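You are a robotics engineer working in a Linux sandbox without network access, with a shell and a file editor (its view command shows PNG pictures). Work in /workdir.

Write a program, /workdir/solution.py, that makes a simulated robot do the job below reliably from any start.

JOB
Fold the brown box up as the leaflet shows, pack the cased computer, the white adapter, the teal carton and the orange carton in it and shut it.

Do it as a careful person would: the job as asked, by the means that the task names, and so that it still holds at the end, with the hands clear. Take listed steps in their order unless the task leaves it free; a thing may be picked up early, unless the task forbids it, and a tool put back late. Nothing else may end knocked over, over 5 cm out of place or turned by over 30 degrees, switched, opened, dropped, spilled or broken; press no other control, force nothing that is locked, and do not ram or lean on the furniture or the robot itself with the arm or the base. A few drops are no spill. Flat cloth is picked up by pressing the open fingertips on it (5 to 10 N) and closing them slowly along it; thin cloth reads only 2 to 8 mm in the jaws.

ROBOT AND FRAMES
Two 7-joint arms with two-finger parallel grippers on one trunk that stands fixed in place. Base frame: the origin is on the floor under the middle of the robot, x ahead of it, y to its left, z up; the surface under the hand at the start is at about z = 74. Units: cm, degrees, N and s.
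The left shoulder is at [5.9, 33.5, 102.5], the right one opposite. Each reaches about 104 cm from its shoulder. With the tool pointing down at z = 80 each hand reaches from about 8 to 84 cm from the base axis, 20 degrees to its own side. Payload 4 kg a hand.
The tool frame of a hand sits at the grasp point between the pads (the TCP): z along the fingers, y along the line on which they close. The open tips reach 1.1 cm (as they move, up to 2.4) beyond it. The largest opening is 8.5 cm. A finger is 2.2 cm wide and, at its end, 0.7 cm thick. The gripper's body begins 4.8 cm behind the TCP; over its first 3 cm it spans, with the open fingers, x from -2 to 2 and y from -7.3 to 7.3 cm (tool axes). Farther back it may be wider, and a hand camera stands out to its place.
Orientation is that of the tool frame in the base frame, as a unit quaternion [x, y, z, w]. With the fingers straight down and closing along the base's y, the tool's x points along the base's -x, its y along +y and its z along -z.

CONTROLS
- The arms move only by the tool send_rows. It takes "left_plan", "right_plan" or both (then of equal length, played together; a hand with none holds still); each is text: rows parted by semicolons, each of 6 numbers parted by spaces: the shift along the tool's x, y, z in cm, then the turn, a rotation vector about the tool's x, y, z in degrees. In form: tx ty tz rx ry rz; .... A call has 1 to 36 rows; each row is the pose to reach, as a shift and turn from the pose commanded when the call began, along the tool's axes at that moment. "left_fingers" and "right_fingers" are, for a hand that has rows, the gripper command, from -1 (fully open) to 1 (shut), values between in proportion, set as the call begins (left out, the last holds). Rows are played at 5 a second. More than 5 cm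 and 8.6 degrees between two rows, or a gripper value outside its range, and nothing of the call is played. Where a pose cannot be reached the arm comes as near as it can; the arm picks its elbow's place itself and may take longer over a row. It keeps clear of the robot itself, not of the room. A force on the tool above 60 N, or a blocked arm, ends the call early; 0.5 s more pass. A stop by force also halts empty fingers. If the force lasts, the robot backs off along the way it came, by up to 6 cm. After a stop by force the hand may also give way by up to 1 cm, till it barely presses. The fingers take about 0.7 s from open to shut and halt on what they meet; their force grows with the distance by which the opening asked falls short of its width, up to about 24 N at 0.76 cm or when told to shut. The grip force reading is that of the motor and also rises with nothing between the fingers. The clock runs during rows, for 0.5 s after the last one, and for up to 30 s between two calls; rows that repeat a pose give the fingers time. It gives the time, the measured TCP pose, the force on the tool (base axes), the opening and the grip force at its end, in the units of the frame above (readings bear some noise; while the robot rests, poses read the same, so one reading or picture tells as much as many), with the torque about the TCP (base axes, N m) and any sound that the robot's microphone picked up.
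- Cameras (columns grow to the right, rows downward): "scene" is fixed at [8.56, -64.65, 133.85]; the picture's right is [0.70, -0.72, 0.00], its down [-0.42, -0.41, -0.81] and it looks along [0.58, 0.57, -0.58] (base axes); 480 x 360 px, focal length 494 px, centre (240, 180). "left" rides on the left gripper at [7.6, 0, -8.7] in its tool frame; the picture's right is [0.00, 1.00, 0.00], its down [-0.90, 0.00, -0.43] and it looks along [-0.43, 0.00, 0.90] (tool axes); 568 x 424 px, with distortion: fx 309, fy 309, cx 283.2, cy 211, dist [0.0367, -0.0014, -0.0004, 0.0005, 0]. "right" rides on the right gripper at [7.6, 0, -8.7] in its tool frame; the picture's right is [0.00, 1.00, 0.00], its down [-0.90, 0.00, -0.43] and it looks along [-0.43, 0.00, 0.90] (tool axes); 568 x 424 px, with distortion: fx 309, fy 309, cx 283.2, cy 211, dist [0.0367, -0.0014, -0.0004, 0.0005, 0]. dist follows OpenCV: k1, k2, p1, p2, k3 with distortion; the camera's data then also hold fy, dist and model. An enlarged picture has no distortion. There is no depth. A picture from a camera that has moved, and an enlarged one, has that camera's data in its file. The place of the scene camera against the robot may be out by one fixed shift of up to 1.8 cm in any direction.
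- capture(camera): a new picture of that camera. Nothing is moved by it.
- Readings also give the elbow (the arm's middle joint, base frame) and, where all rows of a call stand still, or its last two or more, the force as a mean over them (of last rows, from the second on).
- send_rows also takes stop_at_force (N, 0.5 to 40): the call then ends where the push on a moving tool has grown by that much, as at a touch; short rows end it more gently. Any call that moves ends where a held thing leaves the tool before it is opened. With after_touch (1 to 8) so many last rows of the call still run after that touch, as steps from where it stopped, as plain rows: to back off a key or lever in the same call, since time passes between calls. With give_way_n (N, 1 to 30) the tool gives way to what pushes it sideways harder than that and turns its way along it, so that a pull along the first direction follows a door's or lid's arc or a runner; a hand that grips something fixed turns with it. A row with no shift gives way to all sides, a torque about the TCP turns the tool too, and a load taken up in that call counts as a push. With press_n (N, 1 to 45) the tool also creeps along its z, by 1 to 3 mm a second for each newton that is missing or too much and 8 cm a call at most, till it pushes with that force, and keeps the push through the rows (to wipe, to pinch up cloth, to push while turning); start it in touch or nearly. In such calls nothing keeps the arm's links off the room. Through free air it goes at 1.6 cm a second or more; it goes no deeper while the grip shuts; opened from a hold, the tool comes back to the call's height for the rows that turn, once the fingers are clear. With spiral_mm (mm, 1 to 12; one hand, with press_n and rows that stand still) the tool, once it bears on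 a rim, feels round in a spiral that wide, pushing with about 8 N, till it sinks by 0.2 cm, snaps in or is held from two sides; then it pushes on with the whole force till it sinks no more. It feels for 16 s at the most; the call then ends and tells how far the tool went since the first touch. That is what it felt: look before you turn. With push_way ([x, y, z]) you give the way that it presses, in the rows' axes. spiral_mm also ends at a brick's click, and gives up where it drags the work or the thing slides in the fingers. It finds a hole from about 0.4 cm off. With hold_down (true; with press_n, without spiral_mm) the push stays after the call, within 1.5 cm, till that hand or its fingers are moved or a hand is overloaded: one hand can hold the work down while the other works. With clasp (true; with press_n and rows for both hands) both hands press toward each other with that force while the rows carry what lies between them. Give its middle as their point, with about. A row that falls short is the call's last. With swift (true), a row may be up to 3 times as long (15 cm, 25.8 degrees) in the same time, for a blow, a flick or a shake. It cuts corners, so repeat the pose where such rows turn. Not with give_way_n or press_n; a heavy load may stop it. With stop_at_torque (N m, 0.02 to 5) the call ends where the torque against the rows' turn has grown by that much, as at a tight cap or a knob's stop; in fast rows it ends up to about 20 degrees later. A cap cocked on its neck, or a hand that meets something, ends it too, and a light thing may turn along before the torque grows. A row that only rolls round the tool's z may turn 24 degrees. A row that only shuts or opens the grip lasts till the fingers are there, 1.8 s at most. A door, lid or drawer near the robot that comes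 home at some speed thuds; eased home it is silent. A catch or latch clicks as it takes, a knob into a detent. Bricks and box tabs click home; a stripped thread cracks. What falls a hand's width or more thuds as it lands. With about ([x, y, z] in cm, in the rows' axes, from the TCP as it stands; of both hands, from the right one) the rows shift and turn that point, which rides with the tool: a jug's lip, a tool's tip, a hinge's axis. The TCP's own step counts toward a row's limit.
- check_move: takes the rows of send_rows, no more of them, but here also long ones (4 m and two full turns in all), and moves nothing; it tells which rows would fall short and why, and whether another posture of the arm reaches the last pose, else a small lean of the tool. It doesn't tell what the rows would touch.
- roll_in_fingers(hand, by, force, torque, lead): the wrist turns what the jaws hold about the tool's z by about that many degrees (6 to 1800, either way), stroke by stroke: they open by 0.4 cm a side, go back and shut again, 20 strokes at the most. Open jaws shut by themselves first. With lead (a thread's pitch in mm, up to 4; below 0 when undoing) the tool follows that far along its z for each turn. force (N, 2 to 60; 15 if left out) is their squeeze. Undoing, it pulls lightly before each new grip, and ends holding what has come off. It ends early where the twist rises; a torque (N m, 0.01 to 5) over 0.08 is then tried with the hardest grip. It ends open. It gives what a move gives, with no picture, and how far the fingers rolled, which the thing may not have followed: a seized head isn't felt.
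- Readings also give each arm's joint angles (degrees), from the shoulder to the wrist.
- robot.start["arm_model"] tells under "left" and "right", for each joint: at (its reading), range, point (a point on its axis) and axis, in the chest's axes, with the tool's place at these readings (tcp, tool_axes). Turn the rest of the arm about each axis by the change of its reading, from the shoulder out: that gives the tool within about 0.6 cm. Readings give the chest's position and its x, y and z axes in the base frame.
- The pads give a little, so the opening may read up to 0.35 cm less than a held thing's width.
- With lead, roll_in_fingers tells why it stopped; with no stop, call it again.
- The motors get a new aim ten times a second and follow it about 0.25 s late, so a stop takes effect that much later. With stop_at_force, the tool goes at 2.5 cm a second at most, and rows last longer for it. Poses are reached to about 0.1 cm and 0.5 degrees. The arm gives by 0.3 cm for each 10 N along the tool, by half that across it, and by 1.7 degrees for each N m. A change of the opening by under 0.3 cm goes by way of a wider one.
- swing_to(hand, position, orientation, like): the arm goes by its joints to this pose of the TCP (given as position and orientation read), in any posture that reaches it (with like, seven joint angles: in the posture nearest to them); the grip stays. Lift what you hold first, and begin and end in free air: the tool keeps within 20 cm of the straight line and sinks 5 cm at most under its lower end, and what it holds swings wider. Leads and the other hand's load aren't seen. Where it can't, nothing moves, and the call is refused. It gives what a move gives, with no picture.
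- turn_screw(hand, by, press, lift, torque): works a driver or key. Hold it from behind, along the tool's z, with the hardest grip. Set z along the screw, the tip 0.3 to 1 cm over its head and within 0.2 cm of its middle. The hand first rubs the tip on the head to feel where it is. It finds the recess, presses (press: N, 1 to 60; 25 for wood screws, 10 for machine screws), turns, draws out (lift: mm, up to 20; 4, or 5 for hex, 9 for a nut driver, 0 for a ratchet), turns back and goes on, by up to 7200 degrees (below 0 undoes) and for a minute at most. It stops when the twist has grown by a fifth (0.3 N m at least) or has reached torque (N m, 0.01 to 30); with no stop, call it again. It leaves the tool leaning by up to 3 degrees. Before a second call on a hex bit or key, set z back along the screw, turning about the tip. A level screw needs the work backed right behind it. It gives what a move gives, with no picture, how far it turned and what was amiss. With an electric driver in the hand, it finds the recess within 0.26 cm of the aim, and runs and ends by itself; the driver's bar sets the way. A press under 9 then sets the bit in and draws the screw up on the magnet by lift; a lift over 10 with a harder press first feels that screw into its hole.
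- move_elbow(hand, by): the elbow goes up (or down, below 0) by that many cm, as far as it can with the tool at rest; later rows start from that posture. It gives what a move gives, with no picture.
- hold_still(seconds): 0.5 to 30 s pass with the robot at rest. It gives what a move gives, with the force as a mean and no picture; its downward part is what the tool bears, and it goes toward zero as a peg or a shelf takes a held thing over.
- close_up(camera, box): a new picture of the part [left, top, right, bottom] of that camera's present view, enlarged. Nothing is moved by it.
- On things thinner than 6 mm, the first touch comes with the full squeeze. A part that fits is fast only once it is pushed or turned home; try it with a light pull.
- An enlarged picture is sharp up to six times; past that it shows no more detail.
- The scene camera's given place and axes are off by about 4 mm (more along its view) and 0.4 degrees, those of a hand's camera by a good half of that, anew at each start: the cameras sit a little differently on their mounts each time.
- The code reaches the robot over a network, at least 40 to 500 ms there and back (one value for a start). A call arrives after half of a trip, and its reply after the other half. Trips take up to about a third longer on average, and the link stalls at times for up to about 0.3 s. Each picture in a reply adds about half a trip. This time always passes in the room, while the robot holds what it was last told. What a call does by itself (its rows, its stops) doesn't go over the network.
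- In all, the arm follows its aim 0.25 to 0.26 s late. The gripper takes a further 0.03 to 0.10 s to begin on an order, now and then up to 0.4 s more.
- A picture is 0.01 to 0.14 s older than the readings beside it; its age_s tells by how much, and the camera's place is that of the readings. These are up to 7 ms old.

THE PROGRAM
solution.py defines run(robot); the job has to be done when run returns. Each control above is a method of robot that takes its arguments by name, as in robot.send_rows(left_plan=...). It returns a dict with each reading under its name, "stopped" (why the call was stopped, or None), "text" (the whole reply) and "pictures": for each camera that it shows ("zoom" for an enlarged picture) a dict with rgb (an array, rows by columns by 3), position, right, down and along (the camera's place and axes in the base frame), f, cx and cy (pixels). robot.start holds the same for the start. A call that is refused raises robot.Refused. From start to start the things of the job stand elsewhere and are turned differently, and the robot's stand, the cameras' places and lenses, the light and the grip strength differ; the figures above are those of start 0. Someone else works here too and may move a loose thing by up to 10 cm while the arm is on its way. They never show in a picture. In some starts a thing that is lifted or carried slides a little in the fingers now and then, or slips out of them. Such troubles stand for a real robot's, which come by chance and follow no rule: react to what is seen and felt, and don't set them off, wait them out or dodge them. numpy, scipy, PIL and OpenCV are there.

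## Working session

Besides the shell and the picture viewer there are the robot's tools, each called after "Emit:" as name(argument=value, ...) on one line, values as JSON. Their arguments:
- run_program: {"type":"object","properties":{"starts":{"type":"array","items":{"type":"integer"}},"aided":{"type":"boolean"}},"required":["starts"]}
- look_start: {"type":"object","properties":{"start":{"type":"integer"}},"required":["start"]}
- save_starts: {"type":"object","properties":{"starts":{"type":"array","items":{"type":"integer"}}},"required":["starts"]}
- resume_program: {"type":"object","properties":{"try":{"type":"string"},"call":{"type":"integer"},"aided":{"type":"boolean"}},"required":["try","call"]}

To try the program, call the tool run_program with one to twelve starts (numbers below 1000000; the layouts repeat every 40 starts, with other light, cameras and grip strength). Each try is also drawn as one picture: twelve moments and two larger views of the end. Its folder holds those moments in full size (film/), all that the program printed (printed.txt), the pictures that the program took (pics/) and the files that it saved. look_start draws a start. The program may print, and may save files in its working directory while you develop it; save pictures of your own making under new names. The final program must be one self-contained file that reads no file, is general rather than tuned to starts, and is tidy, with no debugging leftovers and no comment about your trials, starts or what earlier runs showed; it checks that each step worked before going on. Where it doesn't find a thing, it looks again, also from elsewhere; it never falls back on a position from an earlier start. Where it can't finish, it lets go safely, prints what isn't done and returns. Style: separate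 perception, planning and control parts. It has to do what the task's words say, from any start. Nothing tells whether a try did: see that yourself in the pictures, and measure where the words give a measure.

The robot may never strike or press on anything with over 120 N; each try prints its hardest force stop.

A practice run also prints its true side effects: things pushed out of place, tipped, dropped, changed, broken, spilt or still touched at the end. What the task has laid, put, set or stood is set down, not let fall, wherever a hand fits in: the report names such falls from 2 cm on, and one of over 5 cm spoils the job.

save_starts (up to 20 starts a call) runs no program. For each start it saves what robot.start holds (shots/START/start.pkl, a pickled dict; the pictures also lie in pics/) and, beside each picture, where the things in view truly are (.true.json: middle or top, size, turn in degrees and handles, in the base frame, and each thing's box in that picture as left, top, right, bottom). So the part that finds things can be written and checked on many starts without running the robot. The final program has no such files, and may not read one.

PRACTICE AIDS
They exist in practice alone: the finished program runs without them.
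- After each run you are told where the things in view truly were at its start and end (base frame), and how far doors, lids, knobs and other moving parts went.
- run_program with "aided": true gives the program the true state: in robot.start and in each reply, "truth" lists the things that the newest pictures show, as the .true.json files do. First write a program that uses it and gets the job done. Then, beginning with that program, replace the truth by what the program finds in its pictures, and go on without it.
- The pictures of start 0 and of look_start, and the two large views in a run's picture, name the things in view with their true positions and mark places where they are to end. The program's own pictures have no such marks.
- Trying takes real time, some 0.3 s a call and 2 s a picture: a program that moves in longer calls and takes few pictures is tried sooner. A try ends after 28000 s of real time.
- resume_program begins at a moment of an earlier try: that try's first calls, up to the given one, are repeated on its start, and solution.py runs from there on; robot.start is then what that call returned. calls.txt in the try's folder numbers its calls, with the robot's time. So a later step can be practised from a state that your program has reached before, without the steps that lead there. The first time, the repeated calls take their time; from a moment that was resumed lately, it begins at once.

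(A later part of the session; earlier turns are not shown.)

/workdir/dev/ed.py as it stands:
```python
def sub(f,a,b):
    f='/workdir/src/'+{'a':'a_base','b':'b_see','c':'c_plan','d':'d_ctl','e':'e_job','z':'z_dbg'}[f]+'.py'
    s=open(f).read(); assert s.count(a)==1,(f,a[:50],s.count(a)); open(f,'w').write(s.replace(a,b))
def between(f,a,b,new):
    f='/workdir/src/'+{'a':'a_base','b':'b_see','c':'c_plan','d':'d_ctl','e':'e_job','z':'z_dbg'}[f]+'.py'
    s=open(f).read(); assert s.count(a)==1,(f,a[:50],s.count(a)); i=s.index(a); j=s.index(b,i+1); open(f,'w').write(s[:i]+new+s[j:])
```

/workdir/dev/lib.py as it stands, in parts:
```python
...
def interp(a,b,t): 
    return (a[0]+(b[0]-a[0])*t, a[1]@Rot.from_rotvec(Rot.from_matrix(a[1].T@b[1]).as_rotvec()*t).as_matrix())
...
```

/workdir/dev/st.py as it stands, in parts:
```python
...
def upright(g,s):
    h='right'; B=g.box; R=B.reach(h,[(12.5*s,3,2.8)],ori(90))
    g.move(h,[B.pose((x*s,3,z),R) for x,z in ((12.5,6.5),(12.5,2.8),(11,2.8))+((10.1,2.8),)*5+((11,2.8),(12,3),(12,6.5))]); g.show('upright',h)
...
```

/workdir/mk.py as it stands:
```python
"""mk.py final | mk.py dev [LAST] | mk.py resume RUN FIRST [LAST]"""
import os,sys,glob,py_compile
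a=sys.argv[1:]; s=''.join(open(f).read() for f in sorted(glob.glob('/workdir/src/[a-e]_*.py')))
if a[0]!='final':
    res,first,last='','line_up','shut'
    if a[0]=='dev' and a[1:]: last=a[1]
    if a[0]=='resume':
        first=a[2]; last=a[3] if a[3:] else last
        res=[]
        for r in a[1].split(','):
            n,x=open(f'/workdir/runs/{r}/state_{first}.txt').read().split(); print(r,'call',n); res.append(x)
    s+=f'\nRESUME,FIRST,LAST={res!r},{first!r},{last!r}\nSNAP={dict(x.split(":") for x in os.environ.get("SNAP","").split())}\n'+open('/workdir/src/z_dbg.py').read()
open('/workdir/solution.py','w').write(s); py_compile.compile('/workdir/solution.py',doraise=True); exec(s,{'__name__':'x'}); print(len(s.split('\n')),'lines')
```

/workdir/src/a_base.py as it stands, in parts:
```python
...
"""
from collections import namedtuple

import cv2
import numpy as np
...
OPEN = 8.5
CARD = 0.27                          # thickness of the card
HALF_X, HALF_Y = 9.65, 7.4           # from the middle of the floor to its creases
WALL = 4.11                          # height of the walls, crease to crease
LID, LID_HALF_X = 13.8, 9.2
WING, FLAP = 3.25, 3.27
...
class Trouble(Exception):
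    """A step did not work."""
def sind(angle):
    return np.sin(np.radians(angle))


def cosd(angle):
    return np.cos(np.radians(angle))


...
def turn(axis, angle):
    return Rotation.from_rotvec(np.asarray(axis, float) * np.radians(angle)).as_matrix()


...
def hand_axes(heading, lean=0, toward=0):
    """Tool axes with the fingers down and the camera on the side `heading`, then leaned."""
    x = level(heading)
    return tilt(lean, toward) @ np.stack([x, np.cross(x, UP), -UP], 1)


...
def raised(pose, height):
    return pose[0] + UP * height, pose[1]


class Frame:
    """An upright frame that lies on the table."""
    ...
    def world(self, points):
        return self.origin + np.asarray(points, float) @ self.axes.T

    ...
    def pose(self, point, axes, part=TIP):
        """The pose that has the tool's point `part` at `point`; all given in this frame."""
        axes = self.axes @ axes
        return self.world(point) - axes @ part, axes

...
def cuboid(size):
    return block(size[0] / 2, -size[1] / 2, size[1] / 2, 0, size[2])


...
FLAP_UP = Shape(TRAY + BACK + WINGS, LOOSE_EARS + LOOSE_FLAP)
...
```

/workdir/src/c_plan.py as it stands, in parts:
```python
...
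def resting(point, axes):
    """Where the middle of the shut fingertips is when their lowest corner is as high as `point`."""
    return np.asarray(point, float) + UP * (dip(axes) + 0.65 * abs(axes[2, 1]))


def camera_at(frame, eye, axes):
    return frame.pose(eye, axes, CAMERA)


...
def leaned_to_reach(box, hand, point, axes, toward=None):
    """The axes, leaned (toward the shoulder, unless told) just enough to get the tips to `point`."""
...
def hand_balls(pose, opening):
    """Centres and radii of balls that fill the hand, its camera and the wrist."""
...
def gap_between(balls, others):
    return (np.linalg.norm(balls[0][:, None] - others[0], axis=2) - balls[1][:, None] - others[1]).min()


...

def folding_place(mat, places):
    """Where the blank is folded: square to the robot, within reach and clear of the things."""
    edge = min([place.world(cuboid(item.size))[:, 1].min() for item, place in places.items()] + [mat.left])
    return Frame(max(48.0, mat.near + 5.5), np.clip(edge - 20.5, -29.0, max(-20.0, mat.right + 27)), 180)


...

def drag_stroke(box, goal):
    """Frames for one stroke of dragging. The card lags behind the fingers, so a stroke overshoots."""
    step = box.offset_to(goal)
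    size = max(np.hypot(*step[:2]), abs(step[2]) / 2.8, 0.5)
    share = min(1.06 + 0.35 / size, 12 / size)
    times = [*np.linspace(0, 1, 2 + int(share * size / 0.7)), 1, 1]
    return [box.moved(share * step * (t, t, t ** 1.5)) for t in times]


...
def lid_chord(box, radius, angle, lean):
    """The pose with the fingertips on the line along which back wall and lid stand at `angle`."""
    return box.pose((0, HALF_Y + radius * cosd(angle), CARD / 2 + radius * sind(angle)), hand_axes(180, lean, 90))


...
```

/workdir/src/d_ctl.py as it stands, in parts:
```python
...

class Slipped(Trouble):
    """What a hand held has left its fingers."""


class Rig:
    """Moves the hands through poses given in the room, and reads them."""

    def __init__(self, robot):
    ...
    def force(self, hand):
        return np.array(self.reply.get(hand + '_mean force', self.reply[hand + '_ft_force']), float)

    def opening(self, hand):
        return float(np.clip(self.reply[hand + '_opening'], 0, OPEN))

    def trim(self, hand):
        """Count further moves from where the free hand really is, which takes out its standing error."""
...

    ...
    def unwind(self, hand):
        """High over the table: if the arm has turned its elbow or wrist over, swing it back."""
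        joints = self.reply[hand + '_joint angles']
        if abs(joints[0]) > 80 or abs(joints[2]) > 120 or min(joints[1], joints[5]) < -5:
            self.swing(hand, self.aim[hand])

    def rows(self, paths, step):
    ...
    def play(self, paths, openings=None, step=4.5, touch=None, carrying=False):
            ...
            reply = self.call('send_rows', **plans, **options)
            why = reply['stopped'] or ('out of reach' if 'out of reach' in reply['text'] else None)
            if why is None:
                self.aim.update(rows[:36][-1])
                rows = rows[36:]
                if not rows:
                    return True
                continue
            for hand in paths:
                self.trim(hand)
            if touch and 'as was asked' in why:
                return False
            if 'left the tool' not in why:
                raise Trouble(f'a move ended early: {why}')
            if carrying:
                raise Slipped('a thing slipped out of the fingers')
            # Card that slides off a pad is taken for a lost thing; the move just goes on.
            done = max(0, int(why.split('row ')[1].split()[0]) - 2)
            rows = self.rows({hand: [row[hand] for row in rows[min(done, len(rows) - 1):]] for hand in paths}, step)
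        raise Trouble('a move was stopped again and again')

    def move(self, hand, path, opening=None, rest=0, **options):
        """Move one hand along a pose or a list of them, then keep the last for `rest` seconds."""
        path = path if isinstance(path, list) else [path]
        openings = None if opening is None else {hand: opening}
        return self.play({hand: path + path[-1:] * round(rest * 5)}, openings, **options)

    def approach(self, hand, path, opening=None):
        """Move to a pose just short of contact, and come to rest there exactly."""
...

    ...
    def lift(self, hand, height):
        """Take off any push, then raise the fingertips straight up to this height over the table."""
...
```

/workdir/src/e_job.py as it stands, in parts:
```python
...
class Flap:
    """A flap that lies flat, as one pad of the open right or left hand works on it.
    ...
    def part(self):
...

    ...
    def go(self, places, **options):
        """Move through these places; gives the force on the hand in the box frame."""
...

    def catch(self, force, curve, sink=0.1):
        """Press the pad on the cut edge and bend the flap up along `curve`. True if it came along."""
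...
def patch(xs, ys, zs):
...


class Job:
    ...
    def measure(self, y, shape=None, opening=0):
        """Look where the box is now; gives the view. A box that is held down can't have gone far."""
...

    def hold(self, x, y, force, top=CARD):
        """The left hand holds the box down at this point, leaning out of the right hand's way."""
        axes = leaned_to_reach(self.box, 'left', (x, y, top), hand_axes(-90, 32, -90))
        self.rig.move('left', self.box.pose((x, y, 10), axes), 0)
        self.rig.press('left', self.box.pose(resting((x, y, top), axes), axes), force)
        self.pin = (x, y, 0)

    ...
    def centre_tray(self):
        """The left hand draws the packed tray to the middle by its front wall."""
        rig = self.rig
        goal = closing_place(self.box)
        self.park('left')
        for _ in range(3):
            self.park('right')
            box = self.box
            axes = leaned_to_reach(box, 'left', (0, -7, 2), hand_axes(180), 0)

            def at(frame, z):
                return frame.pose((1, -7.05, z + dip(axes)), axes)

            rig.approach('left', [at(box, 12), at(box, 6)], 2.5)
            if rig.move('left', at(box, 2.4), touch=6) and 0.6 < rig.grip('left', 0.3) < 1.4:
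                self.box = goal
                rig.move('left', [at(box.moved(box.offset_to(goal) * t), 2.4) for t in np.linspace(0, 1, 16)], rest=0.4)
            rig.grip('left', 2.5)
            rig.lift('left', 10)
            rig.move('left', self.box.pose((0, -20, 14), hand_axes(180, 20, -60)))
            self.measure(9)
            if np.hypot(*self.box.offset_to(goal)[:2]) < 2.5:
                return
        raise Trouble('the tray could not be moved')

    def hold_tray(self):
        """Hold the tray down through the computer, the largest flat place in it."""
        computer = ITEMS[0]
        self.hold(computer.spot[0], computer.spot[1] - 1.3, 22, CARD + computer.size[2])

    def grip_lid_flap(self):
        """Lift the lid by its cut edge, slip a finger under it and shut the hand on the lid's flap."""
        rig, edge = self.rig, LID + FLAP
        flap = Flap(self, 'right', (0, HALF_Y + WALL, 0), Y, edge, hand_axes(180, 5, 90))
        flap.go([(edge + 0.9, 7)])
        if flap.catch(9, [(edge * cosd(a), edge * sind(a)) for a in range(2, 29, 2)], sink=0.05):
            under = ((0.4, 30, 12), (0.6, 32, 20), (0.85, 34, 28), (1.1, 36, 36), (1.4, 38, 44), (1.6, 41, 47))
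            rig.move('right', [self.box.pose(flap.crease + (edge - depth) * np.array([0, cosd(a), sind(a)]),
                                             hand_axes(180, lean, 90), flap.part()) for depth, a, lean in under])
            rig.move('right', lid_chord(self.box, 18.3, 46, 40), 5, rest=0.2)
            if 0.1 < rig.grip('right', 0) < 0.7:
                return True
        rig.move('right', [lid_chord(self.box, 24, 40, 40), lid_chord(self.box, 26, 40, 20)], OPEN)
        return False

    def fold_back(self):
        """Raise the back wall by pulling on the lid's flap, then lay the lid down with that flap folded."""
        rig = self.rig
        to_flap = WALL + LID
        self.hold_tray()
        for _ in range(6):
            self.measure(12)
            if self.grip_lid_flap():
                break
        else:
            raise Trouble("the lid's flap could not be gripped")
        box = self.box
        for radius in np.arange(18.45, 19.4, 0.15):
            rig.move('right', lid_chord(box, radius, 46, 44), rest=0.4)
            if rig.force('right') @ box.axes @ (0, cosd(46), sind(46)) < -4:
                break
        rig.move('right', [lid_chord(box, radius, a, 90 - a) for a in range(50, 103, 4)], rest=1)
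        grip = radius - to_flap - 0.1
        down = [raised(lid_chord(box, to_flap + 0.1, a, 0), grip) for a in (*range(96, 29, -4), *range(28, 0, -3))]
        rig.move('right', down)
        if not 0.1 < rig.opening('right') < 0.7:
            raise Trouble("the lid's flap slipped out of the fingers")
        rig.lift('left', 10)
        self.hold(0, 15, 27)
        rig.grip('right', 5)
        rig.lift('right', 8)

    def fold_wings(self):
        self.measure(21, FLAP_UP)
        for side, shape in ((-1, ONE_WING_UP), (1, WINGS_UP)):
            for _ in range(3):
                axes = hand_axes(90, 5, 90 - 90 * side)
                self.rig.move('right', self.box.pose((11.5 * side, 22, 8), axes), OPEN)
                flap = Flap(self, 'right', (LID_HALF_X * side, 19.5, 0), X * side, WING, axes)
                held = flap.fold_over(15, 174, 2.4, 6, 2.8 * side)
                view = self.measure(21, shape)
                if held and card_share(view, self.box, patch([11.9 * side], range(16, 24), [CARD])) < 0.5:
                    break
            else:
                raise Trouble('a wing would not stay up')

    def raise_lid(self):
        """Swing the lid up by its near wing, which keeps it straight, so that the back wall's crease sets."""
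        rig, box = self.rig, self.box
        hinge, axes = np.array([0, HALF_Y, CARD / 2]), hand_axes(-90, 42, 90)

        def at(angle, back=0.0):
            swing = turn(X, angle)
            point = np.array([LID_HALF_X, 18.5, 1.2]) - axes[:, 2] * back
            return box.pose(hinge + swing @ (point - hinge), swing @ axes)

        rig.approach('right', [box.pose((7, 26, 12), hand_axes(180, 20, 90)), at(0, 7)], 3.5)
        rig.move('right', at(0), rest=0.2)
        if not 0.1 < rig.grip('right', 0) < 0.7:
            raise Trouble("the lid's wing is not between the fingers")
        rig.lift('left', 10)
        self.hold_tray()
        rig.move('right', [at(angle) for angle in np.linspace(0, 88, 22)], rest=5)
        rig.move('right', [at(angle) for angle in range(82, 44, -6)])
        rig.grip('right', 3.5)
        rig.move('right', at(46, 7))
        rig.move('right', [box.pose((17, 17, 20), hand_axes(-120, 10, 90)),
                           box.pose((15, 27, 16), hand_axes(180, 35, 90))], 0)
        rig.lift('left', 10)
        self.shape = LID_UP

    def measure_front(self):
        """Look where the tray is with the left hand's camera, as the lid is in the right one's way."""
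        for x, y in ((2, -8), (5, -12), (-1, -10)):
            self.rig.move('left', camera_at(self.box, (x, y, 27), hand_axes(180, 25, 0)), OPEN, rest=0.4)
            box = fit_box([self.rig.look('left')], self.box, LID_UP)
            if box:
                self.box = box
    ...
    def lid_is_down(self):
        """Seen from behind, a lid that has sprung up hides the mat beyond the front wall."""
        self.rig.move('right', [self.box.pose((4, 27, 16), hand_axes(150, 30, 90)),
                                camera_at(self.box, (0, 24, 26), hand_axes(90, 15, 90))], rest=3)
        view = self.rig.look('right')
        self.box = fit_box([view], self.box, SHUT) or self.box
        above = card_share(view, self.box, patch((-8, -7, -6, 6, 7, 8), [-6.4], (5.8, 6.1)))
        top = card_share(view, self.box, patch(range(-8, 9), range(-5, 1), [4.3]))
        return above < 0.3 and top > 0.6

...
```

View /tmp/m.png

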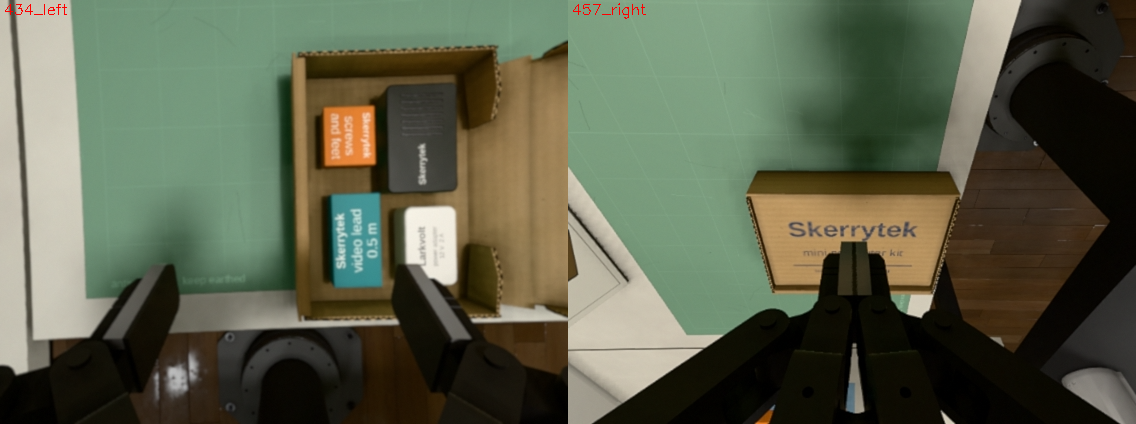

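```bash
cd /workdir; python3 - <<'E'
exec(open('dev/ed.py').read())
between('c','def folding_place(','def drag_stroke(','''def working_distance(mat):
    """How far from the robot the box is worked on.

    Its near flaps lie well on the mat or well over the table's edge, lest a finger take an
    edge of those for that of the card.
    """
    return mat.near + (5.5 if mat.near > 42 else 15)


def folding_place(mat, places):
    """Where the blank is folded: square to the robot, within reach and clear of the things."""
    edge = min([place.world(cuboid(item.size))[:, 1].min() for item, place in places.items()] + [mat.left])
    return Frame(working_distance(mat), np.clip(edge - 20.5, -29.0, max(-20.0, mat.right + 27)), 180)


def closing_place(mat):
    """Where the lid is worked on: in the middle, so that both hands get at both ends of the box."""
    return Frame(working_distance(mat), np.interp(working_distance(mat), (50, 58), (-8, -5)), 180)


''')
sub('e','goal = closing_place(self.box)','goal = closing_place(self.mat)')
sub('a','from collections import namedtuple\n','import re\nfrom collections import namedtuple\n')
sub('d','''class Slipped(Trouble):
    """What a hand held has left its fingers."""
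''','''class Slipped(Trouble):
    """What a hand held has left its fingers."""


class FellShort(Trouble):
    """An arm could not get to a pose."""
''')
between('d',"            for hand in paths:\n                self.trim(hand)\n            if touch and","        raise Trouble('a move was stopped again",'''            for hand in paths:
                self.trim(hand)
            if touch and 'as was asked' in why:
                return False
            row = min(int(re.search(r'row (\\d+)|$', reply['text']).group(1) or 1), len(rows))
            if why == 'out of reach':
                if max(np.linalg.norm(rows[row - 1][hand][0] - self.aim[hand][0]) for hand in paths) > 1:
                    raise FellShort('an arm fell short of a pose')
                if row == len(rows):
                    return True
            elif 'left the tool' not in why:
                raise Trouble(f'a move ended early: {why}')
            elif carrying:
                raise Slipped('a thing slipped out of the fingers')
            else:                    # card that slides off a pad is taken for a lost thing; the move goes on
                row = max(0, row - 2)
            rows = self.rows({hand: [later[hand] for later in rows[row:]] for hand in paths}, step)
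''')
sub('d',"""            self.swing(hand, self.aim[hand])
""","""            with suppress(Trouble):
                self.swing(hand, self.aim[hand])
""")
sub('a','from collections import namedtuple\n','from collections import namedtuple\nfrom contextlib import suppress\n')
sub('e','''    def hold(self, x, y, force, top=CARD):
        """The left hand holds the box down at this point, leaning out of the right hand's way."""
        axes = leaned_to_reach(self.box, 'left', (x, y, top), hand_axes(-90, 32, -90))''','''    def hold(self, x, y, force, top=CARD, toward=-90):
        """The left hand holds the box down at this point, leaning out of the right hand's way."""
        axes = leaned_to_reach(self.box, 'left', (x, y, top), hand_axes(toward, 32, toward))''')
sub('e','22, CARD + computer.size[2])','24, CARD + computer.size[2], -105)')
between('e','    def grip_lid_flap(self','    def fold_wings(','''    def grip_lid_flap(self):
        """Lift the lid by its cut edge, slip a finger under it and shut the hand on the lid's flap."""
        rig, edge = self.rig, LID + FLAP
        flap = Flap(self, 'right', (0, HALF_Y + WALL, 0), Y, edge, hand_axes(180, 5, 90))
        flap.go([(edge + 0.9, 7)])
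        if not flap.catch(7.5, [((edge + a / 150) * cosd(a), edge * sind(a)) for a in range(2, 29, 2)], sink=0.05):
            return False
        under = ((0.35, 30, 12), (0.35, 32, 20), (0.35, 34, 28), (0.4, 36, 36), (0.5, 38, 44), (0.8, 41, 47))
        rig.move('right', [self.box.pose(flap.crease + (edge - depth) * np.array([0, cosd(a), sind(a)]),
                                         hand_axes(180, lean, 90), flap.part()) for depth, a, lean in under])
        rig.move('right', lid_chord(self.box, 18.3, 46, 40), 5, rest=0.2)
        return 0.1 < rig.grip('right', 0) < 0.7

    def swing_back_wall(self):
        """Pull back wall and lid straight, stand them up, and lay them down with the flap kept upright."""
        rig, box, to_flap = self.rig, self.box, WALL + LID
        for radius in np.arange(18.45, 20.5, 0.15):
            rig.move('right', lid_chord(box, radius, 46, 44), rest=0.4)
            if rig.force('right') @ box.axes @ (0, cosd(46), sind(46)) < -5:
                break
        else:
            return False
        rig.move('right', [lid_chord(box, radius, a, 90 - a) for a in range(50, 103, 4)], rest=1)
        grip = np.clip(radius - to_flap - 0.1, 0.5, 1.5)
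        rig.move('right', [raised(lid_chord(box, to_flap + 0.1, a, 0), grip)
                           for a in (*range(96, 29, -4), *range(28, 0, -3))])
        return 0.1 < rig.opening('right') < 0.7

    def fold_back(self):
        rig = self.rig
        self.hold_tray()
        for _ in range(6):
            self.measure(12)
            if self.grip_lid_flap() and self.swing_back_wall():
                break
            rig.grip('right', 5)
            rig.move('right', [lid_chord(self.box, 24, 40, 40), lid_chord(self.box, 26, 40, 20)], OPEN)
        else:
            raise Trouble("the lid's flap could not be folded")
        rig.lift('left', 10)
        self.hold(0, 15, 27)
        rig.grip('right', 5)
        rig.lift('right', 8)

''')
sub('e','self.measure(21, FLAP_UP)','self.measure(17, FLAP_UP)')
sub('e','view = self.measure(21, shape)','view = self.measure(17, shape)')
between('e','    def raise_lid(self):',"        rig.move('right', [box.pose((17, 17, 20)",'''    def raise_lid(self):
        """Swing the lid up by its near wing, which keeps it straight, so that the back wall's crease sets."""
        rig = self.rig
        hinge, axes = np.array([0, HALF_Y, CARD / 2]), hand_axes(-90, 46, 90)

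        def at(angle, back=0.0):
            swing = turn(X, angle)
            point = np.array([LID_HALF_X - 0.1, 18.5, 1.2]) - axes[:, 2] * back
            return self.box.pose(hinge + swing @ (point - hinge), swing @ axes)

        for _ in range(3):
            rig.approach('right', [self.box.pose((7, 26, 12), hand_axes(180, 20, 90)), at(0, 7)], 5.5)
            rig.move('right', at(0), rest=0.2)
            if 0.1 < rig.grip('right', 0) < 0.7:
                break
            rig.move('right', [at(0), at(0, 7), self.box.pose((7, 26, 12), hand_axes(180, 20, 90))], 5.5)
            self.measure(17)
        else:
            raise Trouble("the lid's wing is not between the fingers")
        rig.lift('left', 10)
        self.hold_tray()
        angles = range(0, 89, 4)
        with suppress(FellShort):
            rig.move('right', [at(angle) for angle in angles])
        rig.move('right', rig.aim['right'], rest=5)
        top = min(angles, key=lambda angle: np.linalg.norm(at(angle)[0] - rig.aim['right'][0]))
        rig.move('right', [at(angle) for angle in np.linspace(top, top / 2, 8)])
        rig.grip('right', 3.5)
        rig.move('right', at(top / 2, 7))
        box = self.box
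''')
sub('e',"patch(range(-8, 9), range(-5, 1), [4.3])","patch((-8, -7, -6, 6, 7, 8), range(-5, 6), [4.3])")
E
python3 mk.py dev; python3 - <<'E'
exec(open('/workdir/src/a_base.py').read()+open('/workdir/src/c_plan.py').read())
def hold(x,y,top,t=-90):
    axes=leaned_to_reach(box,'left',(x,y,top),hand_axes(t,32,t)); return box.pose(resting((x,y,top),axes),axes)
for B in (Frame(50,-8,180),Frame(60.5,-5,180)):
  box=B
  hinge, axes = np.array([0, HALF_Y, CARD / 2]), hand_axes(-90, 46, 90)
  def at(angle, back=0.0):
    swing = turn(X, angle); point = np.array([LID_HALF_X, 18.5, 1.2]) - axes[:, 2] * back
    return box.pose(hinge + swing @ (point - hinge), swing @ axes)
  g=lambda a,b,o=3.5: float(round(gap_between(hand_balls(a,0),hand_balls(b,o)),1))
  L=hold(0,15,CARD); print([g(L,camera_at(box,(x,17+f,31),hand_axes(180,25,0)),0) for x,f in ((2,0),(6,3),(-1,1))], g(L,at(0),5.5))
  L=hold(-3.6,0.8,2.97,-105); print([g(L,at(a),0) for a in range(0,91,11)],g(L,at(46,7)),[g(L,lid_chord(box,19,a,90-a),0) for a in (90,102)])
E
```

```text
1661 lines
[6.3, 10.6, 6.3] 5.6
[20.6, 20.0, 17.9, 15.6, 13.2, 10.6, 8.3, 6.5, 5.6] 15.3 [9.1, 4.2]
[6.3, 10.6, 6.3] 5.6
[20.6, 20.0, 17.9, 15.6, 13.2, 10.6, 8.3, 6.5, 5.6] 15.3 [9.1, 4.2]
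```

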